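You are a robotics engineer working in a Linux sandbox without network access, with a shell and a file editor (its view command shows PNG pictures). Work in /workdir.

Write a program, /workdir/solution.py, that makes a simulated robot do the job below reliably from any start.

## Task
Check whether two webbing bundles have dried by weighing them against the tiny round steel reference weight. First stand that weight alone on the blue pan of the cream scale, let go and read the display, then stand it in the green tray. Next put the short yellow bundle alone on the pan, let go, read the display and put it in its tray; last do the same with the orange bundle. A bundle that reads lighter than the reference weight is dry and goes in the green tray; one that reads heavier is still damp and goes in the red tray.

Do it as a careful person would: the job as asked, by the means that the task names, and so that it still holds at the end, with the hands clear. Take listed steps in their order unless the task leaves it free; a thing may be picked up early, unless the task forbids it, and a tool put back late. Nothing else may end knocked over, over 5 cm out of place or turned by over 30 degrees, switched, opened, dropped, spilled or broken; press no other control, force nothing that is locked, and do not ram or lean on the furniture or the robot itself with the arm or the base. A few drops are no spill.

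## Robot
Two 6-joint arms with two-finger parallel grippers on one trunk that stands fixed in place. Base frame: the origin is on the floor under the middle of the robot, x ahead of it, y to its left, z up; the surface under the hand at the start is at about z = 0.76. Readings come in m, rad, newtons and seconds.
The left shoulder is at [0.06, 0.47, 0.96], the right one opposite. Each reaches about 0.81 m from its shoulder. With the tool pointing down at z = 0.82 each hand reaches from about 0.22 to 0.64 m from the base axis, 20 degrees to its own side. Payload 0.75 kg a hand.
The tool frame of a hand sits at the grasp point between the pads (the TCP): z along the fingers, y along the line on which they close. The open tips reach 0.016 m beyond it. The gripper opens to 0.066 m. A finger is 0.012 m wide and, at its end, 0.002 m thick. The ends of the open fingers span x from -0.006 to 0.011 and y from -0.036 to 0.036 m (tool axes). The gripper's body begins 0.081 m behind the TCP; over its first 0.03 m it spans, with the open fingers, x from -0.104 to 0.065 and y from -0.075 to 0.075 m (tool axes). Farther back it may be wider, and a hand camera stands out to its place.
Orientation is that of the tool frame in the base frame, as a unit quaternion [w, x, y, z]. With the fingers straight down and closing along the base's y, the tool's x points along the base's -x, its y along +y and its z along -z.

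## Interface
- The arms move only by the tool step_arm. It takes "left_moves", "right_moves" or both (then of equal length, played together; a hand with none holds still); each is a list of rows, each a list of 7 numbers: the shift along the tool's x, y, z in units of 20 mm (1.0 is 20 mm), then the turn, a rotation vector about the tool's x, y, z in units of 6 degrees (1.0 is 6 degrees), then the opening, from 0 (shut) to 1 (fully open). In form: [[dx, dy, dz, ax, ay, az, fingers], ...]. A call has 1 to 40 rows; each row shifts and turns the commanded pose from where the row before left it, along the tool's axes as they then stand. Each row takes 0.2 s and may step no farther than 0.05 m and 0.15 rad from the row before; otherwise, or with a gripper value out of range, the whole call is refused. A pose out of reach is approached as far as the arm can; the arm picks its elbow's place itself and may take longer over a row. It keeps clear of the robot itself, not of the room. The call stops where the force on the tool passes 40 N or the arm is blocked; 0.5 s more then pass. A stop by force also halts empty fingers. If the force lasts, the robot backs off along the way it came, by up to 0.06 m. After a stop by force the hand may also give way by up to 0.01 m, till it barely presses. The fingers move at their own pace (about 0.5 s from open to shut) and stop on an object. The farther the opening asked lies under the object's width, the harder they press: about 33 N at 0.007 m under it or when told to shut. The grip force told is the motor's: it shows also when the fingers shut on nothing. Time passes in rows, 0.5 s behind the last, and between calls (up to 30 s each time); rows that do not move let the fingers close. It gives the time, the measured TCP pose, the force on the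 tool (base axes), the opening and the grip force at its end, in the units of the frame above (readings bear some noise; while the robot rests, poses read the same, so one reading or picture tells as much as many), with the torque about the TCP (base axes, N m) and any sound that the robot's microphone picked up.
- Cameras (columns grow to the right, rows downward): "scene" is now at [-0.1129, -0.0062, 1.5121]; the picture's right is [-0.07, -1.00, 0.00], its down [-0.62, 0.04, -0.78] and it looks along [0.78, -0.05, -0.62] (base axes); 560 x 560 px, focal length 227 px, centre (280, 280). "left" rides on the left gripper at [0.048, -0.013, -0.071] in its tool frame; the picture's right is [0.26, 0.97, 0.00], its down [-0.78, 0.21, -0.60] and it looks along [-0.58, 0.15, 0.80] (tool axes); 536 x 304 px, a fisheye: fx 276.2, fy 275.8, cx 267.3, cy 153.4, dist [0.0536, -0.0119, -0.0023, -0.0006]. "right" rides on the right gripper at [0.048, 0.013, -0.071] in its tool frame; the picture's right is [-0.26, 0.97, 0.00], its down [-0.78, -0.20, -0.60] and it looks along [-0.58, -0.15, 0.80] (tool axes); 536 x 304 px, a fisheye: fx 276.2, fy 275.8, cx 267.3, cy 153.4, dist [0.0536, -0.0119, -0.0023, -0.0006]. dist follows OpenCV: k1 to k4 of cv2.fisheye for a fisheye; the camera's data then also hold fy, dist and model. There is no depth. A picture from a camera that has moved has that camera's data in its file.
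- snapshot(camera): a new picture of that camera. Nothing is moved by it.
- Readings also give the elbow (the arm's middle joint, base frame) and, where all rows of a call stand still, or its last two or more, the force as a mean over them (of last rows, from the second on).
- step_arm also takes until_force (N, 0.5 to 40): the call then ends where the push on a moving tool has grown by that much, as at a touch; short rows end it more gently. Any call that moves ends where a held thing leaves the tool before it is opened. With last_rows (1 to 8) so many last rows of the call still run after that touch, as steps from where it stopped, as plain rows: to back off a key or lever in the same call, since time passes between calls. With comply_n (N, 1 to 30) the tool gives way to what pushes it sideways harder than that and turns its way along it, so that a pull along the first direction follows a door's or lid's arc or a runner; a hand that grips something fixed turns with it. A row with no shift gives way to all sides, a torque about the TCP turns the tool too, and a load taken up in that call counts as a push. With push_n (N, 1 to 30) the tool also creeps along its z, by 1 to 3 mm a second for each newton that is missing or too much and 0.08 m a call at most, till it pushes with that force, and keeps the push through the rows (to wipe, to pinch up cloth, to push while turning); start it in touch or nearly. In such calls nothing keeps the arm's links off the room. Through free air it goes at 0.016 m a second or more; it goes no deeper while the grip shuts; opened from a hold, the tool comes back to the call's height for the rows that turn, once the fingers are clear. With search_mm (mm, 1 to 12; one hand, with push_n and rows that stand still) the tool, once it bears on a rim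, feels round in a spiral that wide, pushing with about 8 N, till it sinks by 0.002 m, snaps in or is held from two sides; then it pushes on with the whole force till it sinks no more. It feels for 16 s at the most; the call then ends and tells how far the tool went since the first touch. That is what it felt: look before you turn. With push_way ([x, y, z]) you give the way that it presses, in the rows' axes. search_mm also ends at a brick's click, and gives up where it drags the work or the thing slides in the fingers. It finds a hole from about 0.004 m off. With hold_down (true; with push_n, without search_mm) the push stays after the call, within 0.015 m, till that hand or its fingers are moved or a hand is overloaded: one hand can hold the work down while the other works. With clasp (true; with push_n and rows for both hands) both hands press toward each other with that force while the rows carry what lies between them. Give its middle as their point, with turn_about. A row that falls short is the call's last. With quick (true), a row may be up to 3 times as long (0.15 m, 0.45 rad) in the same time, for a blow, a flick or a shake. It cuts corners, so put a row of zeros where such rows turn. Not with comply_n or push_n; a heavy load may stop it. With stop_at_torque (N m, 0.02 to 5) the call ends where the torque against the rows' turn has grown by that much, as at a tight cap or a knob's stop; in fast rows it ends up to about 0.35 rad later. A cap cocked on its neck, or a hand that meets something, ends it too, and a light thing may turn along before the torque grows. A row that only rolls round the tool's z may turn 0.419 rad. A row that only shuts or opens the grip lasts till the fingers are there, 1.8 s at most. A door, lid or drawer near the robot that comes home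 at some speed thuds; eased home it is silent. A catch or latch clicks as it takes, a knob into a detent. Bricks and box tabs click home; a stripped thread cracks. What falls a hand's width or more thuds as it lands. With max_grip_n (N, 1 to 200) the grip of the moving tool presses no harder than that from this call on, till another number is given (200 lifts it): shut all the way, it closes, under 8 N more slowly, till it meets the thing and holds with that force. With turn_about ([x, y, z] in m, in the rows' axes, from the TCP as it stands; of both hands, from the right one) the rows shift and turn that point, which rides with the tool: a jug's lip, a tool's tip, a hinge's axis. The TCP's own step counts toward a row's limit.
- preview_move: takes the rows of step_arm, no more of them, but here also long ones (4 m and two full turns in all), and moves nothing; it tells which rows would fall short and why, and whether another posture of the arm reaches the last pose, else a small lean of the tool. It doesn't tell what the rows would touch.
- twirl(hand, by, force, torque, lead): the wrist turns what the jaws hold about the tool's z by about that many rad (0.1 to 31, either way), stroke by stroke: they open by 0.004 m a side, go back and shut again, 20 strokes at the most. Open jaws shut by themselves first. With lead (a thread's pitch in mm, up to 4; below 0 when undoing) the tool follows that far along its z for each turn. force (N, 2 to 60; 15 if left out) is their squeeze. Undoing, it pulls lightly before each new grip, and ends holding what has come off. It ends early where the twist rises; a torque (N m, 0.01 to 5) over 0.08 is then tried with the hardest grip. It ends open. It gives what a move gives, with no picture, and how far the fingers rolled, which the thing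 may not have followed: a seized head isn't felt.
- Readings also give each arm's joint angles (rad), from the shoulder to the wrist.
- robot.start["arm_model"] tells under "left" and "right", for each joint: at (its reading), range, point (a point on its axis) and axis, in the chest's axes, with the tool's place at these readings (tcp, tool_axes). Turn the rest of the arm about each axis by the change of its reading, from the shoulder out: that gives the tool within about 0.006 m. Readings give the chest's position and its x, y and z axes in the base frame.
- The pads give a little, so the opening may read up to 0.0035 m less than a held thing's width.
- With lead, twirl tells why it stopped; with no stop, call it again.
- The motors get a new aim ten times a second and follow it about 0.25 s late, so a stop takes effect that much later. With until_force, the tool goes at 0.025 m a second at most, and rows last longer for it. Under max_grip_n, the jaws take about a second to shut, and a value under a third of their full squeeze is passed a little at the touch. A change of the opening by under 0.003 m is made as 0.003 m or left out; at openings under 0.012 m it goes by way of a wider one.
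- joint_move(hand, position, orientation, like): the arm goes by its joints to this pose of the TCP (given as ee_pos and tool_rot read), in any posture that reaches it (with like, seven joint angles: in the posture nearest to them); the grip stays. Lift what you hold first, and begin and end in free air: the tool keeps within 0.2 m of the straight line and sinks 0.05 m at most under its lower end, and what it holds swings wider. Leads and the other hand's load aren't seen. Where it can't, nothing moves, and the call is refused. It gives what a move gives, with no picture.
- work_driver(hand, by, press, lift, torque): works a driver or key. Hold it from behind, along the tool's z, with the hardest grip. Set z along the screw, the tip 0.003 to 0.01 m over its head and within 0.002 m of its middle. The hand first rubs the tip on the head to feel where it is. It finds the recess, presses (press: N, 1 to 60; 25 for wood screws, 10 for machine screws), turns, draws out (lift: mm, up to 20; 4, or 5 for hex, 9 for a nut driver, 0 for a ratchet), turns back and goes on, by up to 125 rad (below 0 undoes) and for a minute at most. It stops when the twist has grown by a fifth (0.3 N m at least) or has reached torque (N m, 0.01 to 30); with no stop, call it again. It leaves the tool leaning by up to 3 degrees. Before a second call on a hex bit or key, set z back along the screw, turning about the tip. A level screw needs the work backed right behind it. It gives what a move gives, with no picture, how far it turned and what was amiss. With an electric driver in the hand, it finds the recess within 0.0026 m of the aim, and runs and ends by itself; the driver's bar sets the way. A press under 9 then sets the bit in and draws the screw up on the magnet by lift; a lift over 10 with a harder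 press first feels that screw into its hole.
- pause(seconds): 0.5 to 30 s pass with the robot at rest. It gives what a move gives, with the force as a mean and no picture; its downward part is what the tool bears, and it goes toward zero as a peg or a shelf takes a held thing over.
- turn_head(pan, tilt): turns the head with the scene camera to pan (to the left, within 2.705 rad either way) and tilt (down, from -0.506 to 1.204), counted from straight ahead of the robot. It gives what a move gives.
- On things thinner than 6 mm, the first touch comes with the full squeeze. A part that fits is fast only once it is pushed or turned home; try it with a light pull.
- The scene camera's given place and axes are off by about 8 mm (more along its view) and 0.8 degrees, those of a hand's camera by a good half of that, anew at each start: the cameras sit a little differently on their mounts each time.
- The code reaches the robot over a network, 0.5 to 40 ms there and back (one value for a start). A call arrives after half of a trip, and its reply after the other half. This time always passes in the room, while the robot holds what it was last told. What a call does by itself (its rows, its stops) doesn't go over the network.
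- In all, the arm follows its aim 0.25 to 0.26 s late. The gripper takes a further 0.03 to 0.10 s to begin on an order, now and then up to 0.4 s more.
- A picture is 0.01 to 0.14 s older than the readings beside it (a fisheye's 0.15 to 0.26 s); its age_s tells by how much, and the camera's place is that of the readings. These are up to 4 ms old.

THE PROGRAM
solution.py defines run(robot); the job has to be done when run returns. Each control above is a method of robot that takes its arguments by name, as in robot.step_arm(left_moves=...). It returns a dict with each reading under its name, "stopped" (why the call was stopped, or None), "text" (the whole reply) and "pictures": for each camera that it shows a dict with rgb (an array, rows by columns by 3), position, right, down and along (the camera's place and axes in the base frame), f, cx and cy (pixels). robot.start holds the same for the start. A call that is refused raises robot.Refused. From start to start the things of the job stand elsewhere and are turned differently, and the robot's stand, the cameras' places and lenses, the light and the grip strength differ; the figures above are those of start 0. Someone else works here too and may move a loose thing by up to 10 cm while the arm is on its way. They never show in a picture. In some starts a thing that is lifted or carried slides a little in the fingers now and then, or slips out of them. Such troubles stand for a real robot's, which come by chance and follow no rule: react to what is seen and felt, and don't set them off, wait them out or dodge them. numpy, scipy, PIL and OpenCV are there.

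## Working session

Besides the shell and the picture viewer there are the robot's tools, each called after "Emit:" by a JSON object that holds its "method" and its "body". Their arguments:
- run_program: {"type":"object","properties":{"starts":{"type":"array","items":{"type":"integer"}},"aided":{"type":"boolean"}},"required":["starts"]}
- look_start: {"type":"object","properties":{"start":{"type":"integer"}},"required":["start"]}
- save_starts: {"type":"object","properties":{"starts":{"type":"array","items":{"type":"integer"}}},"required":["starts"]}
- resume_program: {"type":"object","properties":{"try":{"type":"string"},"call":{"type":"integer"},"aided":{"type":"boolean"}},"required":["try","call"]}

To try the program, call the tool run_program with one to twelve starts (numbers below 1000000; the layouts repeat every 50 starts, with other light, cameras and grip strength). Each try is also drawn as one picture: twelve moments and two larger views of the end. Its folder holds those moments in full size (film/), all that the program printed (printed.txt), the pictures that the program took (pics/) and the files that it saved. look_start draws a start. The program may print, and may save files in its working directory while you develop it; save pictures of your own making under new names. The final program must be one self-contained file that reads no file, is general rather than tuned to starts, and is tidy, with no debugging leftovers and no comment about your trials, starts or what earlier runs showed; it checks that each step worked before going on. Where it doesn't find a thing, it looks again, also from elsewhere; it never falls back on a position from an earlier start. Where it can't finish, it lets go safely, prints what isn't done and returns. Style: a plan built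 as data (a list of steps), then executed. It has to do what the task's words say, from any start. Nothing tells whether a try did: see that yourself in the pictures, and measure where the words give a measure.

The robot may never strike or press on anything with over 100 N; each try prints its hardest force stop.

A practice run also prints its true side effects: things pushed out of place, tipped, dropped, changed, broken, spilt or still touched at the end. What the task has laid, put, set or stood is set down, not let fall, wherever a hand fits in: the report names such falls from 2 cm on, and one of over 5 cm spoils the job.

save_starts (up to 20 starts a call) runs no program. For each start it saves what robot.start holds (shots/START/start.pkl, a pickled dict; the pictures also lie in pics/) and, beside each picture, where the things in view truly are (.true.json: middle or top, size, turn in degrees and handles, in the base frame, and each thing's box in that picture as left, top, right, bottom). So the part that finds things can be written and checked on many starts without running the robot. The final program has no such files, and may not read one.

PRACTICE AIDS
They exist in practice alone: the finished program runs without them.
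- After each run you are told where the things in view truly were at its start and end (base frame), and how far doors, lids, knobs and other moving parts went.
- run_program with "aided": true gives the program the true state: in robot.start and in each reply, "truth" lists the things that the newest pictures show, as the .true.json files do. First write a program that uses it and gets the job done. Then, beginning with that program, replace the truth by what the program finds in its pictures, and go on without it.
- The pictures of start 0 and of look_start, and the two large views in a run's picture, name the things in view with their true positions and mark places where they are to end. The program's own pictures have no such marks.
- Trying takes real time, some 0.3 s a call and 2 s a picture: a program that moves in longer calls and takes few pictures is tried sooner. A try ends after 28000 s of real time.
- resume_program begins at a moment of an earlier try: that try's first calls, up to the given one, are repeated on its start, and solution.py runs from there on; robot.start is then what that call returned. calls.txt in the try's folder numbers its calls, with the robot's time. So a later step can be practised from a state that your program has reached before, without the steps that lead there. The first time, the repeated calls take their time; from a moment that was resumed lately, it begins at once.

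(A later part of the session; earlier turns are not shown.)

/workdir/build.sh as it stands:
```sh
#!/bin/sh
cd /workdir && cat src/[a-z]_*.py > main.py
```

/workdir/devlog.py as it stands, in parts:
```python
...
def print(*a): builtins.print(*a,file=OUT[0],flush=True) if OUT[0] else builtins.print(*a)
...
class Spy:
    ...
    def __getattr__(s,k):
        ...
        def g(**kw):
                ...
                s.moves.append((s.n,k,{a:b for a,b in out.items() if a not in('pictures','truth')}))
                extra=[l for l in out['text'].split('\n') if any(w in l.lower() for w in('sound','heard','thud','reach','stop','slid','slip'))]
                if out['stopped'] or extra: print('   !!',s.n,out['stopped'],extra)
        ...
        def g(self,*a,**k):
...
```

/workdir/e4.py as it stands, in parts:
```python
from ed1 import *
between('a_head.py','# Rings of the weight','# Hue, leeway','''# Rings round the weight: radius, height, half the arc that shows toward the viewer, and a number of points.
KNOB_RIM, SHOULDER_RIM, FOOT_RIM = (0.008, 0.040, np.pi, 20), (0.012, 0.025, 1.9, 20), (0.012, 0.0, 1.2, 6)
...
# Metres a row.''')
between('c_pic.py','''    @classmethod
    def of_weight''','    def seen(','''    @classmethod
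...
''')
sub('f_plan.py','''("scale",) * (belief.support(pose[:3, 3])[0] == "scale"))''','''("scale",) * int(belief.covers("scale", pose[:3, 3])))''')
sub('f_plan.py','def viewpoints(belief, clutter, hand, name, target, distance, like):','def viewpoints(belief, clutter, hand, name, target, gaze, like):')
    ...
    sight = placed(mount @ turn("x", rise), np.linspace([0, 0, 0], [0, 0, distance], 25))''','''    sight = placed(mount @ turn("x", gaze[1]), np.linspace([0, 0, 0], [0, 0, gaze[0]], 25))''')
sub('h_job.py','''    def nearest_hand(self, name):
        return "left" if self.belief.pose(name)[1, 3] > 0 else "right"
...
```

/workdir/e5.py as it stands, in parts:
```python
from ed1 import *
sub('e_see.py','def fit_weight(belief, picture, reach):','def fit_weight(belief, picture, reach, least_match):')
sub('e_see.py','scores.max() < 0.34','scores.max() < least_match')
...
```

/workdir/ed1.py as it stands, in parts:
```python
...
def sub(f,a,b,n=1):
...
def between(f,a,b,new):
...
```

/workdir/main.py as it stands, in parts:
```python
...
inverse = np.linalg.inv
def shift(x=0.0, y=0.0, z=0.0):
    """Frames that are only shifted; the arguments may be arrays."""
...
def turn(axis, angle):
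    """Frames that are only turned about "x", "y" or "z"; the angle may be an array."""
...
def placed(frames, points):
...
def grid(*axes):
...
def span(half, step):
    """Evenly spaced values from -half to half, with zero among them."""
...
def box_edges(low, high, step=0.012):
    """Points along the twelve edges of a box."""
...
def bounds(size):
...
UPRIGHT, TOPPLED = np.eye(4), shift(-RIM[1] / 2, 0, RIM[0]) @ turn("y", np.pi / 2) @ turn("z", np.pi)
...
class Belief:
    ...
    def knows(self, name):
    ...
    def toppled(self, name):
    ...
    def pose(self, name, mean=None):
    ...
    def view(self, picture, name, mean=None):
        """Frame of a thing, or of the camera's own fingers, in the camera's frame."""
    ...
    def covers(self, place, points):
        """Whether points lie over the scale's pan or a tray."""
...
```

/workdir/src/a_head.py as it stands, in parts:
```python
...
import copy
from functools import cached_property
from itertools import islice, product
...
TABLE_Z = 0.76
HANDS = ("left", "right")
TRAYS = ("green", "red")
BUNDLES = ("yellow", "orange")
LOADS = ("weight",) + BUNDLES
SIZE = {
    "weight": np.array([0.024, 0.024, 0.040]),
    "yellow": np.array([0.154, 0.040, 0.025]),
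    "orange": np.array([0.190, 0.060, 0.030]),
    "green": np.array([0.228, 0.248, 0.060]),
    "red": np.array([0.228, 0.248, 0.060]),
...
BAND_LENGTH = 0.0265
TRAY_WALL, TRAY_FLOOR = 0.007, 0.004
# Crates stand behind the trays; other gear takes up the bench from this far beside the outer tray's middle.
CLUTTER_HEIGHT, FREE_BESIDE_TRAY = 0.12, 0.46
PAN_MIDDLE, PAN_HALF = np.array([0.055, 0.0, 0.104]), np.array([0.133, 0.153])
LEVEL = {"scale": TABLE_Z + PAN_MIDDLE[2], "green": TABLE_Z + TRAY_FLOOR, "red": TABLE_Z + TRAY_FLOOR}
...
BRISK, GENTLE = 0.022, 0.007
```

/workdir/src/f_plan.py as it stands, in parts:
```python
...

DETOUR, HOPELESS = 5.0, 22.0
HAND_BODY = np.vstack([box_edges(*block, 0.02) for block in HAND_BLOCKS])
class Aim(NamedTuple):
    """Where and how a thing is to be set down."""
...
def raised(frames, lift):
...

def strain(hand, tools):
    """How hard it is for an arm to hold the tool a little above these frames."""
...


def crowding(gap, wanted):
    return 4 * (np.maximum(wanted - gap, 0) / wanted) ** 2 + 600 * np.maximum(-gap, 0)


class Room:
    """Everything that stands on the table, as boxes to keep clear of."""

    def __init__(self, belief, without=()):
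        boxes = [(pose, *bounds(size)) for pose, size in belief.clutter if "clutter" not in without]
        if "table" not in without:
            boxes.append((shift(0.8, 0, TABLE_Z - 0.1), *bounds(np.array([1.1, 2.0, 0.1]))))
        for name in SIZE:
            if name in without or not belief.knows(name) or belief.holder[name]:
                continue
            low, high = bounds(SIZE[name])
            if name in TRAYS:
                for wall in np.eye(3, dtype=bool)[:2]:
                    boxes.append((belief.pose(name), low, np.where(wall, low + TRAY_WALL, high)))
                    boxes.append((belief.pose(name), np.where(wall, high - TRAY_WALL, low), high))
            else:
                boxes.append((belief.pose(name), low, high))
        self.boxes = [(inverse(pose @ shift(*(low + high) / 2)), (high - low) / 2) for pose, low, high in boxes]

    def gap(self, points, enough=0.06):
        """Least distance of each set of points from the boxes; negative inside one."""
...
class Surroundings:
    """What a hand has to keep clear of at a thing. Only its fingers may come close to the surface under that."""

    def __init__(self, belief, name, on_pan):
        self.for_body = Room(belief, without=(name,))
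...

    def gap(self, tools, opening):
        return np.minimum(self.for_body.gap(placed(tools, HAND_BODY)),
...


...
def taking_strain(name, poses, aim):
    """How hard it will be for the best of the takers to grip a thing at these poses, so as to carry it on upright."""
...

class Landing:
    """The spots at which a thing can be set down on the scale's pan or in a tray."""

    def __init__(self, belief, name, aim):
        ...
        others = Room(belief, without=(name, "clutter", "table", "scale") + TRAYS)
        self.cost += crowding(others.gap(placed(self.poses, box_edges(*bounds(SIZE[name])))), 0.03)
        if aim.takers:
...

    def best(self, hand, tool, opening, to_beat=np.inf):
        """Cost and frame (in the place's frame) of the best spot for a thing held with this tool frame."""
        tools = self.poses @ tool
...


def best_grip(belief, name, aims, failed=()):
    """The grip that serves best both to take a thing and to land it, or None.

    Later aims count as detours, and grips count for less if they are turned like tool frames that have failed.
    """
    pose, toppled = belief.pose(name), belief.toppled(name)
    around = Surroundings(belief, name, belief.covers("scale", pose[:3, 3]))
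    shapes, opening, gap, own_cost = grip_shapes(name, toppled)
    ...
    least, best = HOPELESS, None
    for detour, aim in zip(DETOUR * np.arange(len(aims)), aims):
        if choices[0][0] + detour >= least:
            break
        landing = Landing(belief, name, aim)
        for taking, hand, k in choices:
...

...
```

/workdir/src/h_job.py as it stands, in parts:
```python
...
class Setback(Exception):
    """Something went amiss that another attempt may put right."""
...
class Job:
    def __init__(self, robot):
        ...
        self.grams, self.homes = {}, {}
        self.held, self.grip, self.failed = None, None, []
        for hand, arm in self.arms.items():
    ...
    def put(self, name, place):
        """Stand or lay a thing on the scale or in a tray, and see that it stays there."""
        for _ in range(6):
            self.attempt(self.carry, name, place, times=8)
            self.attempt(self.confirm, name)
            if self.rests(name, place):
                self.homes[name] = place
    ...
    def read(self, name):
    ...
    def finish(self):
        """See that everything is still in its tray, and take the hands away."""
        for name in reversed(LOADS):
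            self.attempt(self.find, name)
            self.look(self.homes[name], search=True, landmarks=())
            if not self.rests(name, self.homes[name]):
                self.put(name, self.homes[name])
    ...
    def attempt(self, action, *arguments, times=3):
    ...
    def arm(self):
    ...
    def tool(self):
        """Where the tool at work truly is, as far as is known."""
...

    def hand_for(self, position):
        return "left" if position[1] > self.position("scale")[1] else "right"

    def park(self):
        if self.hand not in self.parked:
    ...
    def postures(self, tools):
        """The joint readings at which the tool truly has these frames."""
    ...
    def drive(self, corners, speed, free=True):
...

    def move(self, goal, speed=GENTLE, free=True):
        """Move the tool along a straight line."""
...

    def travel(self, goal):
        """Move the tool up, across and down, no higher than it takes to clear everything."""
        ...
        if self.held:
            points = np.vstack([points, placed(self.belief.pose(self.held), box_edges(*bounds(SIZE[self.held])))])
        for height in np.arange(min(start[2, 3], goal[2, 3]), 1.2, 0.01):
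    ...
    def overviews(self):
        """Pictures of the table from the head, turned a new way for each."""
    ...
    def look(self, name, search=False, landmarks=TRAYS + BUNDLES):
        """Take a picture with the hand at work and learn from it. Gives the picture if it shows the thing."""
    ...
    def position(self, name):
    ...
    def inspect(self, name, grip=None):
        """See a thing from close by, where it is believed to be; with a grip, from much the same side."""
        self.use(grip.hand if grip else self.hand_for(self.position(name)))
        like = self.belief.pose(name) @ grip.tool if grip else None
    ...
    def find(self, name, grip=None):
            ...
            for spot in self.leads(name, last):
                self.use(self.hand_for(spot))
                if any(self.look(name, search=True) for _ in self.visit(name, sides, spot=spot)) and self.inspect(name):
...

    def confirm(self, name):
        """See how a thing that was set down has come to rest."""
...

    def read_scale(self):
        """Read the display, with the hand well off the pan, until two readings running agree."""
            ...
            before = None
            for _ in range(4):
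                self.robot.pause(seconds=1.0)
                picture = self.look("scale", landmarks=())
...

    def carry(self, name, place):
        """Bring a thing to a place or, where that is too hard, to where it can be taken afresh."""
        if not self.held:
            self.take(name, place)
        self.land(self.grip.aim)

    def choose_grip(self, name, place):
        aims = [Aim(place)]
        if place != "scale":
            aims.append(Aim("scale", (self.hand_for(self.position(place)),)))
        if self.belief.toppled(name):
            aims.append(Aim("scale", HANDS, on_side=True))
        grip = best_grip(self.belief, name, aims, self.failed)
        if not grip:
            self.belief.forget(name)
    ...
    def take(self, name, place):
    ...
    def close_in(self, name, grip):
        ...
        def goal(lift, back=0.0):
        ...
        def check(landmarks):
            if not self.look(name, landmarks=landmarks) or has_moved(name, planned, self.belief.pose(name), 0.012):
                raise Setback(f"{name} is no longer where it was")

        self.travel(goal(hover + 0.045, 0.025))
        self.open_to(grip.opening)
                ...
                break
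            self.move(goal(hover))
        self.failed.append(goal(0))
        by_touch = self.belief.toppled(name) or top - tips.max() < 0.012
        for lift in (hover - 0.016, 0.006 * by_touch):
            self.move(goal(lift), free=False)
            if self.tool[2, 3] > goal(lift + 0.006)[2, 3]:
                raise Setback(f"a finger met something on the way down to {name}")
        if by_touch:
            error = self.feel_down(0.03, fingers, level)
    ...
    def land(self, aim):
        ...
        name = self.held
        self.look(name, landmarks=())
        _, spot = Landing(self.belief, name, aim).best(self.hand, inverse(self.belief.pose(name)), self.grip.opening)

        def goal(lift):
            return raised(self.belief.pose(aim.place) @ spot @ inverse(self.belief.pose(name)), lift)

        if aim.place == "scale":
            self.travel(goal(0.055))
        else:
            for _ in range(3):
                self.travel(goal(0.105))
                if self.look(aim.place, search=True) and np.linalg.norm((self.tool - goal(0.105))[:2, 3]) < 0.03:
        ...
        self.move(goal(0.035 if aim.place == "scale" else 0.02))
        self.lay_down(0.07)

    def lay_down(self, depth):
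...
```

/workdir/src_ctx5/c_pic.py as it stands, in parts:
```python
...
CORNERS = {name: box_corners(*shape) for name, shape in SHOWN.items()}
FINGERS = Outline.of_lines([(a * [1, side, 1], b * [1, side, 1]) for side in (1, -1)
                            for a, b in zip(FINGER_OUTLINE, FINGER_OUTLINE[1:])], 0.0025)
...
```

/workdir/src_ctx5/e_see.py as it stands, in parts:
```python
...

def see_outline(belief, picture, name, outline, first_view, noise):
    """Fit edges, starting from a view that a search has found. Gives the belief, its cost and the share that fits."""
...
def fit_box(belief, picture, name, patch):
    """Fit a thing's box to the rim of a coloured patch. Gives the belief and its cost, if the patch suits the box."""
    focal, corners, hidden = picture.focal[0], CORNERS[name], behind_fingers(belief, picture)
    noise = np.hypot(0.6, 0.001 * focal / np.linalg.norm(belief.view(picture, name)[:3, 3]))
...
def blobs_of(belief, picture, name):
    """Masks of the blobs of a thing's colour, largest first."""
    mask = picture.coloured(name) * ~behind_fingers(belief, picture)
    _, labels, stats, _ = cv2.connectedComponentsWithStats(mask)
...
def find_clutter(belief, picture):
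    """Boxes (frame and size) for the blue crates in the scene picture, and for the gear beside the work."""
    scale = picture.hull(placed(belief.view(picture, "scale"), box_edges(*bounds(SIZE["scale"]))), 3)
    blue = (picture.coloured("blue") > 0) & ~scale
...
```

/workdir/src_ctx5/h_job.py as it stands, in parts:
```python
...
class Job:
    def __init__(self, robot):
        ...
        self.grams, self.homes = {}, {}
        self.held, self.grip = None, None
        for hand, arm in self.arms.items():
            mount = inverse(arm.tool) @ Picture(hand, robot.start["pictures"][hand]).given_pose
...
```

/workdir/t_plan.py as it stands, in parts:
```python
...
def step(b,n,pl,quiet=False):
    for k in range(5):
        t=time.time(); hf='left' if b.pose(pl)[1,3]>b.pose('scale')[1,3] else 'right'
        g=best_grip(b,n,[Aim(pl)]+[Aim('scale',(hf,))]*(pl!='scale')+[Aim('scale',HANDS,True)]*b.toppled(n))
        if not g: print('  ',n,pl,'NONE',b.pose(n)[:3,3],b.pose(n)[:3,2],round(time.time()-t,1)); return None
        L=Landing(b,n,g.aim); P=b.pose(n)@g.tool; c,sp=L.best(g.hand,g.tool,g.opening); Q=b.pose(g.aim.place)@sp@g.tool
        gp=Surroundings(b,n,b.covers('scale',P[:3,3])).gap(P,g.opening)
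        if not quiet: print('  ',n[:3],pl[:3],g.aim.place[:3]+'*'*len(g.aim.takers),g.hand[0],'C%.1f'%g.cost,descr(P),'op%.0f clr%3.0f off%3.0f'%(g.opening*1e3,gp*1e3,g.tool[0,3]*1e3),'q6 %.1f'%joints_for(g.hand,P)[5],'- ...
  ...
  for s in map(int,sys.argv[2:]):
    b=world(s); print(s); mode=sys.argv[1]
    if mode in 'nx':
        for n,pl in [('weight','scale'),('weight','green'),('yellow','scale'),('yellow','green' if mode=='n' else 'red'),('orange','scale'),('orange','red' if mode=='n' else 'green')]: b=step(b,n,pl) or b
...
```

```bash
cd /workdir && cat > /tmp/e3.py <<'EOF'
import sys; sys.path.insert(0,'/workdir')
from ed1 import *
sub('a_head.py','np.array([0.228, 0.248, 0.060])','np.array([0.232, 0.252, 0.060])',2)
sub('a_head.py','TRAY_WALL, TRAY_FLOOR = 0.007, 0.004','TRAY_WALL, TRAY_FLOOR = 0.009, 0.004')
sub('a_head.py','''PAN_MIDDLE, PAN_HALF''','''# The middle, from that tray, and the half size of the spare stretch of bench between the two.
SPARE_MIDDLE, SPARE_HALF = (-0.02, -0.29), np.array([0.135, 0.16])
PAN_MIDDLE, PAN_HALF''')
# ---- what the hand hides
sub('e_see.py','''def see_outline(''','''def behind_hand(belief, picture):
    """Mask of what the fingers hide, together with what they hold."""
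    held = [name for name in LOADS if belief.holder.get(name) == picture.camera]
    return np.any([behind_fingers(belief, picture)]
                  + [picture.hull(placed(belief.view(picture, name), EDGES[name]), 5) for name in held], axis=0)


def see_outline(''')
sub('e_see.py','CORNERS[name], behind_fingers(belief, picture)','CORNERS[name], behind_hand(belief, picture)')
sub('e_see.py','picture.coloured(name) * ~behind_fingers(belief, picture)','picture.coloured(name) * ~behind_hand(belief, picture)')
sub('e_see.py','box_edges(*bounds(SIZE[name]))','EDGES[name]',0)
sub('e_see.py','box_edges(*bounds(SIZE["scale"]))','EDGES["scale"]',0)
sub('c_pic.py','''FINGERS = Outline''','''EDGES = {name: box_edges(*bounds(size)) for name, size in SIZE.items()}
FINGERS = Outline''')
sub('f_plan.py','box_edges(*bounds(SIZE[name]))','EDGES[name]',0)
sub('h_job.py','box_edges(*bounds(SIZE[self.held]))','EDGES[self.held]',0)
# ---- room
between('f_plan.py','class Room:','''        self.boxes =''','''class Room:
    """Everything that stands on the table, as boxes to keep clear of. With a spot, all beyond a tray's wall is solid."""

    def __init__(self, belief, without=(), spot=None):
        boxes = [(pose, *bounds(size)) for pose, size in belief.clutter if "clutter" not in without]
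        if "table" not in without:
            boxes.append((shift(0.8, 0, TABLE_Z - 0.1), *bounds(np.array([1.1, 2.0, 0.1]))))
        for name in SIZE:
            if name in without or not belief.knows(name) or belief.holder[name]:
                continue
            low, high = bounds(SIZE[name])
            if name in TRAYS and (spot is None or belief.covers(name, spot)):
                beyond = [0.0, 0.0, 0.0] if spot is None else [0.05, 0.05, 0.0]
                for wall in np.eye(3, dtype=bool)[:2]:
                    boxes.append((belief.pose(name), low - beyond, np.where(wall, low + TRAY_WALL, high)))
                    boxes.append((belief.pose(name), np.where(wall, high - TRAY_WALL, low), high + beyond))
            else:
                boxes.append((belief.pose(name), low, high))
''')
between('f_plan.py','''    def __init__(self, belief, name, on_pan):''','''    def gap(self, tools''','''    def __init__(self, belief, name, spot):
        self.for_body = Room(belief, (name,))
        self.for_fingers = Room(belief, (name, "table") + ("scale",) * int(belief.covers("scale", spot)), spot)

''')
sub('f_plan.py','''Surroundings(belief, name, belief.covers("scale", pose[:3, 3]))''','''Surroundings(belief, name, pose[:3, 3])''')
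sub('f_plan.py','''+ 600 * np.maximum(-gap, 0)''','''+ 1500 * np.maximum(0.001 - gap, 0)''')
between('f_plan.py','class Landing:','''    def best(self''','''def floor_of(belief, place):
    """Frame and half size of the surface that takes things at a place."""
    if place == "scale":
        return belief.pose(place) @ shift(*PAN_MIDDLE), PAN_HALF - 0.015
    if place == "bench":
        tray = min((belief.pose(name)[:2, 3] for name in TRAYS), key=lambda middle: middle[1])
        return shift(*(tray + SPARE_MIDDLE), TABLE_Z), SPARE_HALF
    return belief.pose(place) @ shift(z=TRAY_FLOOR), SIZE[place][:2] / 2 - TRAY_WALL


class Landing:
    """The spots at which a thing can be set down on the scale's pan, in a tray or on the spare stretch of bench."""

    def __init__(self, belief, name, aim):
        floor, half = floor_of(belief, aim.place)
        x, y, yaw = grid(span(half[0], 0.015), span(half[1], 0.015), np.arange(24) * np.pi / 12).T
        spots = shift(x, y) @ turn("z", yaw) @ (TOPPLED if aim.on_side else UPRIGHT)
        edge = (half - np.abs(placed(spots, box_corners(*SIZE[name]))[..., :2])).min((1, 2))
        cost = crowding(edge, 0.07 if aim.on_side else 0.025 if aim.place in TRAYS else 0.03)
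        if aim.place in TRAYS and name != LOADS[-1]:
            cost += (1.5 if name == "weight" else 0.4) * np.maximum(1 - np.abs(y) / 0.07, 0) ** 2
        self.spots, self.cost = spots[edge > 0.004], cost[edge > 0.004]
        self.poses, self.around = floor @ self.spots, Surroundings(belief, name, floor[:3, 3])
        others = Room(belief, without=(name, "table") + (() if aim.place == "bench" else ("clutter", "scale") + TRAYS))
        self.cost += crowding(others.gap(placed(self.poses, EDGES[name])), 0.06 if aim.takers else 0.03)
        if aim.takers:
            self.cost += taking_strain(name, self.poses, aim)

''')
sub('f_plan.py',"Cost and frame (in the place's frame) of the best spot","Cost and frame (over the place's floor) of the best spot")
sub('f_plan.py','''    Later aims count as detours, and grips count for less if they are turned like tool frames that have failed.''','''    Each aim comes with a cost of its own. Grips count for less if they are turned like tool frames that have failed.''')
between('f_plan.py','''    for detour, aim in zip(''','''        landing = Landing(belief, name, aim)''','''    for aim, detour in aims.items():
        if choices[0][0] + detour >= least:
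            continue
''')
sub('f_plan.py','DETOUR, HOPELESS = 5.0, 22.0','DETOUR, HOPELESS = 4.0, 25.0')
sub('f_plan.py','''def best_grip(''','''def ways_to(belief, name, place):
    """Aims that bring a thing to a place, or to where it is easier to take, with what the detour costs."""
    taker = (hand_for(belief, belief.pose(place)[:3, 3]),) if place in TRAYS else HANDS
    aims = {Aim(place): 0.0}
    if place in TRAYS:
        aims[Aim("scale", taker)] = DETOUR
    if belief.toppled(name):
        aims.update({Aim(spare, HANDS, on_side=True): 1.5 * DETOUR for spare in ("bench", "scale")})
    else:
        aims[Aim("bench", HANDS)] = 1.2 * DETOUR
    return aims


def best_grip(''')
sub('f_plan.py','''def strain(hand''','''def hand_for(belief, position):
    return "left" if position[1] > belief.pose("scale")[1, 3] else "right"


def strain(hand''')
# ---- job
between('h_job.py','''    def hand_for(self''','''    def park(self)''','')
sub('h_job.py','self.hand_for(self.position(name))','hand_for(self.belief, self.position(name))')
sub('h_job.py','self.hand_for(spot)','hand_for(self.belief, spot)')
between('h_job.py','''    def carry(self''','''        if not grip:''','''    def carry(self, name, place):
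        """Bring a thing to a place or, where that is too hard, to where it can be taken afresh."""
        if self.held:
            return self.land(Aim("scale", HANDS, self.grip.aim.on_side))
        self.take(name, place)
        self.land(self.grip.aim)
        self.detours[self.grip.aim] += 1

    def choose_grip(self, name, place):
        aims = {aim: cost * (1 + self.detours[aim]) for aim, cost in ways_to(self.belief, name, place).items()}
        grip = best_grip(self.belief, name, aims, self.failed)
''')
sub('a_head.py','from functools','from collections import Counter\nfrom functools')
sub('h_job.py','''self.held, self.grip, self.failed = None, None, []''','''self.held, self.grip = None, None
        self.failed, self.detours = [], Counter()''')
sub('h_job.py','''        for _ in range(6):
            self.attempt(self.carry, name, place, times=8)
            self.attempt(self.confirm, name)
''','''        self.detours.clear()
        for _ in range(6):
            self.attempt(self.carry, name, place, times=8)
            self.attempt(self.confirm, name, place)
''')
between('h_job.py','''    def confirm(self''','''    def read_scale''','''    def find_trays(self):
        """See from the head where the trays stand now."""
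        missing = set(TRAYS)
        for picture in self.overviews():
            for name in sorted(missing):
                seen = see_box(self.belief, picture, name)
                if seen:
                    self.belief = seen
                    missing.remove(name)
            if not missing:
                return
        raise Setback("a tray is not to be seen")

    def confirm(self, name, place):
        """See how a thing that was set down has come to rest, and that its tray is where it was believed to be."""
        picture = self.look(name)
        if place in TRAYS and not (picture and see_box(self.belief, picture, place, search=False)):
            self.find_trays()
        if not picture:
            self.find(name)

''')
sub('h_job.py','''        for name in reversed(LOADS):
            self.attempt(self.find, name)
            self.look(self.homes[name], search=True, landmarks=())
''','''        self.attempt(self.find_trays)
        for name in reversed(LOADS):
            self.attempt(self.find, name)
''')
between('h_job.py','''    def move(self''','''    def travel(''','''    def move(self, goal, free=True, slack=0.011):
        """Move the tool gently along a straight line; it must not be held up by more than the slack."""
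        self.drive(np.vstack([self.arm.joints, self.postures(line(self.tool, goal))]), GENTLE, free)
        if self.tool[2, 3] > goal[2, 3] + slack:
            raise Setback(f"the {self.hand} hand met something on its way down")

''')
sub('h_job.py','''        self.failed.append(goal(0))
''','')
sub('h_job.py','''                raise Setback(f"{name} is no longer where it was")

''','''                self.failed.pop()
                raise Setback(f"{name} is no longer where it was")

        self.failed.append(goal(0))
''')
sub('h_job.py','''        for _ in range(6):
            check(())''','''        for _ in range(4):
            check(())''')
sub('h_job.py','''            self.move(goal(hover))
''','''            self.move(goal(hover), slack=0.008)
''')
sub('h_job.py','''            self.move(goal(lift), free=False)
            if self.tool[2, 3] > goal(lift + 0.006)[2, 3]:
                raise Setback(f"a finger met something on the way down to {name}")
''','''            self.move(goal(lift), free=False, slack=0.006)
''')
between('h_job.py','''        def goal(lift):
            return raised(self.belief.pose(aim.place)''','''        self.lay_down(0.07)''','''        def goal(lift):
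            return raised(floor_of(self.belief, aim.place)[0] @ spot @ inverse(self.belief.pose(name)), lift)

        hover, near = (0.095, 0.02) if aim.place in TRAYS else (0.055, 0.035)
        self.travel(goal(hover))
        self.look(name, landmarks=TRAYS)
        self.move(goal(near))
''')
sub('h_job.py','''        self.lay_down(0.07)''','''        self.lay_down(near + 0.035)''')
sub('h_job.py','''        self.look(name, landmarks=())
        _, spot''','''        self.look(name, landmarks=())
        _, spot''')
s=open('/workdir/t_plan.py').read()
s=s.replace("[Aim(pl)]+[Aim('scale',(hf,))]*(pl!='scale')+[Aim('scale',HANDS,True)]*b.toppled(n)","{a:c*(1+used[a]) for a,c in ways_to(b,n,pl).items()}")
s=s.replace("    for k in range(5):","    used=Counter()\n    for k in range(5):").replace("Q=b.pose(g.aim.place)@sp@g.tool","F=floor_of(b,g.aim.place)[0]; Q=F@sp@g.tool; used[g.aim]+=1").replace("b.pose(g.aim.place)@sp","F@sp").replace("Surroundings(b,n,b.covers('scale',P[:3,3]))","Surroundings(b,n,b.pose(n)[:3,3])")
s=s.replace("    if mode in 'nx':","    if mode=='y':\n        for n in BUNDLES: step(b,n,'scale')\n    elif mode in 'nx':").replace("b=world(s); print(s);","b=world(s); print(s,end='');")
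open('/workdir/t_plan.py','w').write(s)
s=open('/workdir/devlog.py').read().replace("any(w in l.lower() for w in('sound','heard','thud','reach','stop','slid','slip'))]","any(w in l.lower() for w in('sound','heard','thud','reach','slid','slip'))]")
open('/workdir/devlog.py','w').write(s)
EOF
python /tmp/e3.py && ./build.sh && (python t_plan.py y $(seq 0 24) > /tmp/p1.txt & python t_plan.py y $(seq 25 49) > /tmp/p2.txt; wait; cat /tmp/p1.txt /tmp/p2.txt | grep -v "ora sca sca l C[0-4]\." | cut -c1-175)
```

```text
0   yel sca sca r C6.5 [ 0.464 -0.457  0.79 ] hd -15 tilt 19 roll 14 op52 clr  8 off 11 q6 -0.5 -> [ 0.555 -0.058  0.894] hd  -5 tilt 19 roll 14 c1.1 clr52 [ 0.8 -0.1  1.   0.
   ora sca sca l C7.2 [0.349 0.331 0.788] hd -92 tilt 20 roll  4 op66 clr  2 off 11 q6 2.0 -> [0.52  0.067 0.892] hd -92 tilt 20 roll  4 c0.3 clr60 [ 0.9 -0.3  1.2  1. ] 0.2s
1   yel sca sca r C2.6 [ 0.488 -0.467  0.789] hd  91 tilt-19 roll-14 op66 clr 16 off 26 q6 -0.9 -> [ 0.539 -0.059  0.893] hd 175 tilt-19 roll-14 c0.7 clr47 [ 1.  -0.1  1.  -2.
2   yel sca sca r C1.0 [ 0.486 -0.503  0.786] hd  58 tilt 40 roll  0 op64 clr 24 off -4 q6 -2.2 -> [ 0.562 -0.014  0.89 ] hd  30 tilt 40 roll  0 c0.1 clr38 [ 1.  -0.3  0.7  0.
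   ora sca sca l C5.3 [0.345 0.331 0.788] hd  89 tilt 20 roll -4 op66 clr  7 off-11 q6 -2.5 -> [0.569 0.127 0.892] hd   2 tilt 20 roll -4 c0.3 clr60 [ 1.   0.2  1.1 -0.7] 0.2s
3   yel sca sca r C6.4 [ 0.464 -0.457  0.79 ] hd -15 tilt 19 roll 14 op52 clr  8 off 11 q6 -0.5 -> [ 0.555 -0.059  0.894] hd  -5 tilt 19 roll 14 c1.0 clr52 [ 0.8 -0.1  1.   0.
4   yel sca sca r C6.4 [ 0.464 -0.457  0.79 ] hd -15 tilt 19 roll 14 op52 clr  8 off 11 q6 -0.5 -> [ 0.555 -0.059  0.894] hd  -5 tilt 19 roll 14 c1.0 clr52 [ 0.8 -0.1  1.   0.
5   yel sca sca r C4.8 [ 0.458 -0.478  0.788] hd -43 tilt 20 roll  4 op56 clr 12 off 11 q6 1.3 -> [ 0.54  -0.069  0.892] hd  -2 tilt 20 roll  4 c3.2 clr46 [ 0.8 -0.2  1.2  0.8
   ora sca sca l C5.0 [0.349 0.456 0.786] hd -84 tilt 40 roll  0 op66 clr  8 off-34 q6 2.6 -> [0.578 0.073 0.89 ] hd -60 tilt 40 roll  0 c0.0 clr38 [ 1.1 -0.5  0.7  0.8] 0.1s
6   yel sca sca r C5.5 [ 0.43  -0.461  0.79 ] hd -12 tilt 10 roll 14 op58 clr 11 off-19 q6 -0.3 -> [ 0.532 -0.073  0.894] hd  -2 tilt 10 roll 14 c3.0 clr41 [0.8 0.1 1.2 0.7] 0
7   yel sca sca r C2.4 [ 0.459 -0.469  0.788] hd 107 tilt-20 roll -9 op66 clr 14 off-26 q6 -1.2 -> [ 0.539 -0.057  0.892] hd 177 tilt-20 roll -9 c1.2 clr50 [ 0.8 -0.1  1.1 -2.
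   ora sca sca l C7.2 [0.349 0.309 0.788] hd  92 tilt 20 roll -4 op66 clr  2 off-11 q6 -2.6 -> [0.569 0.126 0.892] hd   2 tilt 20 roll -4 c0.3 clr60 [ 1.   0.2  1.1 -0.7] 0.2s
8   yel sca sca r C6.4 [ 0.464 -0.457  0.79 ] hd -15 tilt 19 roll 14 op52 clr  8 off 11 q6 -0.5 -> [ 0.555 -0.059  0.894] hd  -5 tilt 19 roll 14 c1.0 clr52 [ 0.8 -0.1  1.   0.
   ora sca sca l C7.2 [0.349 0.309 0.788] hd  92 tilt 20 roll -4 op66 clr  2 off-11 q6 -2.6 -> [0.569 0.126 0.892] hd   2 tilt 20 roll -4 c0.3 clr60 [ 1.   0.2  1.1 -0.7] 0.2s
9   yel sca sca r C6.6 [ 0.504 -0.466  0.79 ] hd  89 tilt-19 roll-18 op66 clr  6 off-26 q6 -0.8 -> [ 0.539 -0.047  0.894] hd 174 tilt-19 roll-18 c0.4 clr54 [ 1.  -0.   0.9 -2.
10   yel sca sca r C2.7 [ 0.488 -0.474  0.789] hd  88 tilt-19 roll-14 op66 clr 15 off 26 q6 -0.9 -> [ 0.539 -0.059  0.893] hd 175 tilt-19 roll-14 c0.7 clr47 [ 1.  -0.1  1.  -2
   ora sca sca l C6.4 [0.35  0.324 0.788] hd  87 tilt 20 roll -4 op66 clr  4 off 11 q6 -2.5 -> [0.569 0.126 0.892] hd   2 tilt 20 roll -4 c0.3 clr60 [ 1.   0.2  1.1 -0.7] 0.1s
11   yel sca sca r C1.0 [ 0.467 -0.496  0.786] hd  91 tilt 40 roll  0 op64 clr 14 off  4 q6 -2.4 -> [ 0.562 -0.014  0.89 ] hd  30 tilt 40 roll  0 c0.1 clr38 [ 1.  -0.3  0.7  0
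12   yel sca sca r C1.3 [ 0.456 -0.533  0.788] hd -61 tilt 20 roll  4 op66 clr 13 off 11 q6 1.5 -> [ 0.555 -0.106  0.892] hd  -2 tilt 20 roll  4 c0.5 clr53 [ 0.9 -0.2  1.1  0.
   ora sca sca l C9.3 [0.349 0.291 0.788] hd -92 tilt 20 roll  4 op66 clr  2 off 21 q6 1.9 -> [0.505 0.04  0.892] hd -92 tilt 20 roll  4 c1.8 clr60 [ 0.8 -0.2  1.2  0.9] 0.2s
13   yel sca sca r C6.4 [ 0.464 -0.457  0.79 ] hd -15 tilt 19 roll 14 op52 clr  8 off 11 q6 -0.5 -> [ 0.555 -0.059  0.894] hd  -5 tilt 19 roll 14 c1.0 clr52 [ 0.8 -0.1  1.   0
   ora sca sca l C7.2 [0.349 0.309 0.788] hd  92 tilt 20 roll -4 op66 clr  2 off-11 q6 -2.6 -> [0.569 0.126 0.892] hd   2 tilt 20 roll -4 c0.3 clr60 [ 1.   0.2  1.1 -0.7] 0.2s
14   yel sca ben** r C6.8 [ 0.495 -0.411  0.788] hd -12 tilt 10 roll  9 op57 clr  8 off-21 q6 0.1 -> [ 0.438 -0.566  0.788] hd  -2 tilt 10 roll  9 c0.0 clr35 [ 2.   0.4  0.6 -
   yel sca sca r C4.1 [ 0.384 -0.568  0.791] hd  -8 tilt 29 roll 14 op66 clr 27 off 32 q6 -1.8 -> [ 0.533 -0.009  0.895] hd  -8 tilt 29 roll 14 c0.7 clr50 [ 0.9 -0.3  0.9  1. 
15   yel sca sca r C3.7 [ 0.484 -0.511  0.79 ] hd -15 tilt 19 roll 14 op58 clr  9 off -9 q6 -0.6 -> [ 0.575 -0.095  0.894] hd  -5 tilt 19 roll 14 c0.3 clr60 [ 0.9 -0.   1.   0
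16   yel sca sca r C2.2 [ 0.489 -0.556  0.789] hd -86 tilt-19 roll 14 op66 clr 11 off -6 q6 0.7 -> [ 0.517 -0.042  0.893] hd -85 tilt-19 roll 14 c0.3 clr60 [1.  0.1 1.  2.2] 0
   ora sca sca l C9.3 [0.349 0.291 0.788] hd -92 tilt 20 roll  4 op66 clr  2 off 21 q6 1.9 -> [0.505 0.04  0.892] hd -92 tilt 20 roll  4 c1.8 clr60 [ 0.8 -0.2  1.2  0.9] 0.2s
17   yel sca sca r C3.7 [ 0.484 -0.511  0.79 ] hd -15 tilt 19 roll 14 op58 clr  9 off -9 q6 -0.6 -> [ 0.575 -0.095  0.894] hd  -5 tilt 19 roll 14 c0.3 clr60 [ 0.9 -0.   1.   0
18   yel sca sca r C3.7 [ 0.484 -0.511  0.79 ] hd -15 tilt 19 roll 14 op58 clr  9 off -9 q6 -0.6 -> [ 0.575 -0.094  0.894] hd  -5 tilt 19 roll 14 c0.3 clr60 [ 0.9 -0.   1.   0
19   yel sca sca r C0.9 [ 0.476 -0.554  0.788] hd  90 tilt 30 roll -4 op66 clr 14 off-12 q6 -2.4 -> [ 0.543 -0.045  0.892] hd  63 tilt 30 roll -4 c0.0 clr54 [ 1.   0.2  0.8 -0
20   yel sca sca r C1.5 [ 0.452 -0.492  0.79 ] hd  23 tilt 30 roll  9 op66 clr 34 off 12 q6 -1.7 -> [ 0.553 -0.044  0.894] hd  -5 tilt 30 roll  9 c0.4 clr52 [ 0.9 -0.3  1.   1
   ora sca sca l C12.3 [0.355 0.353 0.79 ] hd -92 tilt 20 roll  9 op66 clr  1 off -1 q6 2.2 -> [0.519 0.056 0.894] hd -93 tilt 20 roll  9 c0.1 clr60 [ 0.9 -0.2  1.1  1. ] 0.2s
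21   yel sca sca r C2.5 [ 0.452 -0.461  0.789] hd  27 tilt 39 roll  9 op66 clr 36 off 24 q6 -2.2 -> [0.546 0.022 0.893] hd  23 tilt 39 roll  9 c0.2 clr36 [ 0.9 -0.1  0.7  0.4]
   ora sca sca l C6.1 [0.349 0.369 0.788] hd -91 tilt 10 roll  4 op66 clr  4 off -1 q6 1.6 -> [0.52  0.105 0.892] hd -91 tilt 10 roll  4 c0.3 clr60 [ 0.9 -0.1  1.3  1. ] 0.1s
22   yel sca sca r C6.4 [ 0.464 -0.457  0.79 ] hd -15 tilt 19 roll 14 op52 clr  8 off 11 q6 -0.5 -> [ 0.555 -0.059  0.894] hd  -5 tilt 19 roll 14 c1.0 clr52 [ 0.8 -0.1  1.   0
23   yel sca sca r C6.4 [ 0.464 -0.457  0.79 ] hd -15 tilt 19 roll 14 op52 clr  8 off 11 q6 -0.5 -> [ 0.555 -0.059  0.894] hd  -5 tilt 19 roll 14 c1.0 clr52 [ 0.8 -0.1  1.   0
   ora sca sca l C7.2 [0.349 0.309 0.788] hd  92 tilt 20 roll -4 op66 clr  2 off-11 q6 -2.6 -> [0.569 0.126 0.892] hd   2 tilt 20 roll -4 c0.3 clr60 [ 1.   0.2  1.1 -0.7] 0.2s
24   yel sca ben** r C6.8 [ 0.495 -0.411  0.788] hd -12 tilt 10 roll  9 op57 clr  8 off-21 q6 0.1 -> [ 0.438 -0.566  0.788] hd  -2 tilt 10 roll  9 c0.0 clr35 [ 2.   0.4  0.6 -
   yel sca sca r C4.1 [ 0.384 -0.568  0.791] hd  -8 tilt 29 roll 14 op66 clr 27 off 32 q6 -1.8 -> [ 0.533 -0.009  0.895] hd  -8 tilt 29 roll 14 c0.7 clr50 [ 0.9 -0.3  0.9  1. 
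25   yel sca sca r C6.5 [ 0.464 -0.457  0.79 ] hd -15 tilt 19 roll 14 op52 clr  8 off 11 q6 -0.5 -> [ 0.555 -0.058  0.894] hd  -5 tilt 19 roll 14 c1.1 clr52 [ 0.8 -0.1  1.   0
   ora sca sca l C7.2 [0.349 0.331 0.788] hd -92 tilt 20 roll  4 op66 clr  2 off 11 q6 2.0 -> [0.52  0.067 0.892] hd -92 tilt 20 roll  4 c0.3 clr60 [ 0.9 -0.3  1.2  1. ] 0.2s
26   yel sca sca r C1.0 [ 0.473 -0.504  0.786] hd  67 tilt 40 roll  0 op64 clr 26 off  4 q6 -2.3 -> [ 0.562 -0.015  0.89 ] hd  30 tilt 40 roll  0 c0.1 clr38 [ 1.  -0.3  0.7  0
27   yel sca sca r C6.4 [ 0.464 -0.457  0.79 ] hd -15 tilt 19 roll 14 op52 clr  8 off 11 q6 -0.5 -> [ 0.555 -0.059  0.894] hd  -5 tilt 19 roll 14 c1.0 clr52 [ 0.8 -0.1  1.   0
28   yel sca sca r C3.7 [ 0.484 -0.511  0.79 ] hd -15 tilt 19 roll 14 op58 clr  9 off -9 q6 -0.6 -> [ 0.575 -0.095  0.894] hd  -5 tilt 19 roll 14 c0.3 clr60 [ 0.9 -0.   1.   0
   ora sca sca l C10.1 [0.351 0.277 0.788] hd  89 tilt 20 roll -4 op66 clr  2 off-31 q6 -2.6 -> [0.549 0.076 0.892] hd   2 tilt 20 roll -4 c1.6 clr60 [ 0.8  0.2  1.2 -0.8] 0.2
29   yel sca sca r C1.5 [ 0.463 -0.545  0.789] hd -27 tilt 20 roll -9 op57 clr 13 off  1 q6 1.0 -> [ 0.504 -0.036  0.893] hd  93 tilt 20 roll -9 c0.3 clr60 [ 0.9  0.2  1.1 -0.
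30   yel sca sca r C6.4 [ 0.464 -0.457  0.79 ] hd -15 tilt 19 roll 14 op52 clr  8 off 11 q6 -0.5 -> [ 0.555 -0.059  0.894] hd  -5 tilt 19 roll 14 c1.0 clr52 [ 0.8 -0.1  1.   0
   ora sca sca l C12.9 [0.355 0.361 0.79 ] hd -92 tilt 20 roll  9 op66 clr  1 off-11 q6 2.2 -> [0.519 0.066 0.894] hd -93 tilt 20 roll  9 c0.1 clr60 [ 1.  -0.2  1.1  1. ] 0.1s
31   yel sca sca r C1.7 [ 0.427 -0.496  0.79 ] hd 132 tilt 30 roll  9 op66 clr 17 off -2 q6 -2.6 -> [ 0.563 -0.057  0.894] hd  -5 tilt 30 roll  9 c0.5 clr49 [ 0.9 -0.3  0.9  0
32   yel sca sca r C2.4 [ 0.466 -0.472  0.788] hd 111 tilt-20 roll -9 op66 clr 15 off 26 q6 -1.3 -> [ 0.539 -0.057  0.892] hd 177 tilt-20 roll -9 c1.2 clr50 [ 0.8 -0.1  1.1 -2
   ora sca sca l C7.2 [0.349 0.309 0.788] hd  92 tilt 20 roll -4 op66 clr  2 off-11 q6 -2.6 -> [0.569 0.126 0.892] hd   2 tilt 20 roll -4 c0.3 clr60 [ 1.   0.2  1.1 -0.7] 0.2s
33   yel sca sca r C5.0 [ 0.502 -0.579  0.791] hd  90 tilt 29 roll-14 op66 clr  4 off 32 q6 -2.5 -> [ 0.539 -0.055  0.895] hd  53 tilt 29 roll-14 c0.0 clr50 [ 1.1 -0.3  0.8  0
34   yel sca sca r C2.8 [ 0.444 -0.485  0.791] hd   0 tilt 19 roll 14 op66 clr 36 off 21 q6 -1.0 -> [ 0.545 -0.059  0.895] hd  -5 tilt 19 roll 14 c0.6 clr47 [ 0.9 -0.1  1.   0
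   ora sca sca l C7.2 [0.352 0.356 0.788] hd -86 tilt 20 roll  4 op66 clr  3 off-21 q6 2.0 -> [0.52  0.076 0.892] hd -92 tilt 20 roll  4 c0.2 clr60 [ 0.9 -0.3  1.1  1. ] 0.1s
35   yel sca ben** r C6.8 [ 0.495 -0.411  0.788] hd -12 tilt 10 roll  9 op57 clr  8 off-21 q6 0.1 -> [ 0.438 -0.566  0.788] hd  -2 tilt 10 roll  9 c0.0 clr35 [ 2.   0.4  0.6 -
   yel sca sca r C4.1 [ 0.384 -0.568  0.791] hd  -8 tilt 29 roll 14 op66 clr 27 off 32 q6 -1.8 -> [ 0.533 -0.009  0.895] hd  -8 tilt 29 roll 14 c0.7 clr50 [ 0.9 -0.3  0.9  1. 
   ora sca sca l C6.1 [0.349 0.369 0.788] hd -91 tilt 10 roll  4 op66 clr  4 off -1 q6 1.6 -> [0.52  0.105 0.892] hd -91 tilt 10 roll  4 c0.3 clr60 [ 0.9 -0.1  1.3  1. ] 0.1s
36   yel sca sca r C1.0 [ 0.474 -0.497  0.786] hd  63 tilt 40 roll  0 op64 clr 30 off -4 q6 -2.3 -> [ 0.562 -0.014  0.89 ] hd  30 tilt 40 roll  0 c0.1 clr38 [ 1.  -0.3  0.7  0
37   yel sca sca r C1.0 [ 0.477 -0.513  0.786] hd  75 tilt 40 roll  0 op64 clr 16 off 14 q6 -2.3 -> [ 0.555 -0.009  0.89 ] hd  45 tilt 40 roll  0 c0.0 clr38 [ 1.   0.1  0.6 -0
38   yel sca sca r C1.9 [ 0.487 -0.526  0.788] hd  92 tilt-20 roll -9 op66 clr 10 off 16 q6 -1.1 -> [ 0.549 -0.093  0.892] hd 177 tilt-20 roll -9 c0.4 clr60 [ 1.  -0.1  1.  -2
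39   yel sca sca r C1.1 [ 0.447 -0.501  0.786] hd 108 tilt 40 roll  0 op64 clr 14 off -4 q6 -2.5 -> [ 0.562 -0.015  0.89 ] hd  30 tilt 40 roll  0 c0.1 clr38 [ 1.  -0.3  0.7  0
   ora sca sca l C7.2 [0.349 0.309 0.788] hd  92 tilt 20 roll -4 op66 clr  2 off-11 q6 -2.6 -> [0.569 0.126 0.892] hd   2 tilt 20 roll -4 c0.3 clr60 [ 1.   0.2  1.1 -0.7] 0.2s
40   yel sca sca r C3.7 [ 0.484 -0.511  0.79 ] hd -15 tilt 19 roll 14 op58 clr  9 off -9 q6 -0.6 -> [ 0.575 -0.095  0.894] hd  -5 tilt 19 roll 14 c0.3 clr60 [ 0.9 -0.   1.   0
41   yel sca ben** r C5.0 [ 0.442 -0.448  0.786] hd -33 tilt 10 roll  0 op64 clr 27 off  1 q6 0.9 -> [ 0.431 -0.564  0.786] hd -45 tilt 10 roll  0 c0.1 clr44 [ 2.1 -0.2  0.5  
   yel sca sca r C2.9 [ 0.408 -0.538  0.789] hd -38 tilt 39 roll -9 op66 clr 36 off-34 q6 2.3 -> [0.531 0.036 0.893] hd  67 tilt 39 roll -9 c0.1 clr36 [ 0.9  0.1  0.6 -0.3] 1.
42   yel sca sca r C1.1 [ 0.478 -0.502  0.788] hd  86 tilt 40 roll -4 op66 clr 15 off -4 q6 -2.4 -> [ 0.561 -0.001  0.892] hd  49 tilt 40 roll -4 c0.1 clr37 [ 0.9 -0.1  0.6 -0
   ora sca sca l C7.2 [0.349 0.309 0.788] hd  92 tilt 20 roll -4 op66 clr  2 off-11 q6 -2.6 -> [0.569 0.126 0.892] hd   2 tilt 20 roll -4 c0.3 clr60 [ 1.   0.2  1.1 -0.7] 0.2s
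43   yel sca ben** r C5.2 [ 0.479 -0.443  0.788] hd -60 tilt 10 roll  4 op66 clr 15 off -1 q6 1.3 -> [ 0.418 -0.564  0.788] hd  14 tilt 10 roll  4 c0.0 clr36 [ 2.1  0.3  0.6 -
   yel sca sca r C2.8 [ 0.394 -0.572  0.789] hd   8 tilt 39 roll  9 op66 clr 16 off 24 q6 -2.3 -> [0.546 0.022 0.893] hd  23 tilt 39 roll  9 c0.2 clr36 [ 0.9 -0.1  0.7  0.4] 1
44   yel sca sca r C2.6 [ 0.446 -0.464  0.789] hd  26 tilt 39 roll  9 op66 clr 36 off-24 q6 -2.2 -> [0.546 0.022 0.893] hd  23 tilt 39 roll  9 c0.2 clr36 [ 0.9 -0.1  0.7  0.4]
45   yel sca sca r C6.4 [ 0.464 -0.457  0.79 ] hd -15 tilt 19 roll 14 op52 clr  8 off 11 q6 -0.5 -> [ 0.555 -0.059  0.894] hd  -5 tilt 19 roll 14 c1.0 clr52 [ 0.8 -0.1  1.   0
   ora sca sca l C7.2 [0.349 0.309 0.788] hd  92 tilt 20 roll -4 op66 clr  2 off-11 q6 -2.6 -> [0.569 0.126 0.892] hd   2 tilt 20 roll -4 c0.3 clr60 [ 1.   0.2  1.1 -0.7] 0.2s
46   yel sca sca r C3.5 [ 0.412 -0.5    0.79 ] hd  -5 tilt 19 roll 14 op58 clr 12 off-21 q6 -1.1 -> [ 0.545 -0.059  0.894] hd  -5 tilt 19 roll 14 c0.5 clr50 [ 0.9 -0.1  1.   0
47   yel sca sca r C6.4 [ 0.464 -0.457  0.79 ] hd -15 tilt 19 roll 14 op52 clr  8 off 11 q6 -0.5 -> [ 0.555 -0.059  0.894] hd  -5 tilt 19 roll 14 c1.0 clr52 [ 0.8 -0.1  1.   0
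   ora sca sca l C7.2 [0.349 0.309 0.788] hd  92 tilt 20 roll -4 op66 clr  2 off-11 q6 -2.6 -> [0.569 0.126 0.892] hd   2 tilt 20 roll -4 c0.3 clr60 [ 1.   0.2  1.1 -0.7] 0.2s
48   yel sca sca r C4.9 [ 0.436 -0.47   0.791] hd -16 tilt 10 roll 14 op66 clr 15 off-19 q6 -0.2 -> [ 0.532 -0.073  0.895] hd  -2 tilt 10 roll 14 c3.0 clr38 [0.8 0.1 1.2 0.7] 
   ora sca sca l C7.2 [0.349 0.309 0.788] hd  92 tilt 20 roll -4 op66 clr  2 off-11 q6 -2.6 -> [0.569 0.126 0.892] hd   2 tilt 20 roll -4 c0.3 clr60 [ 1.   0.2  1.1 -0.7] 0.2s
49   yel sca sca r C3.9 [ 0.426 -0.472  0.791] hd  -9 tilt 19 roll 14 op66 clr 18 off-21 q6 -0.9 -> [ 0.545 -0.059  0.895] hd  -5 tilt 19 roll 14 c0.6 clr47 [ 0.9 -0.1  1.   0
```

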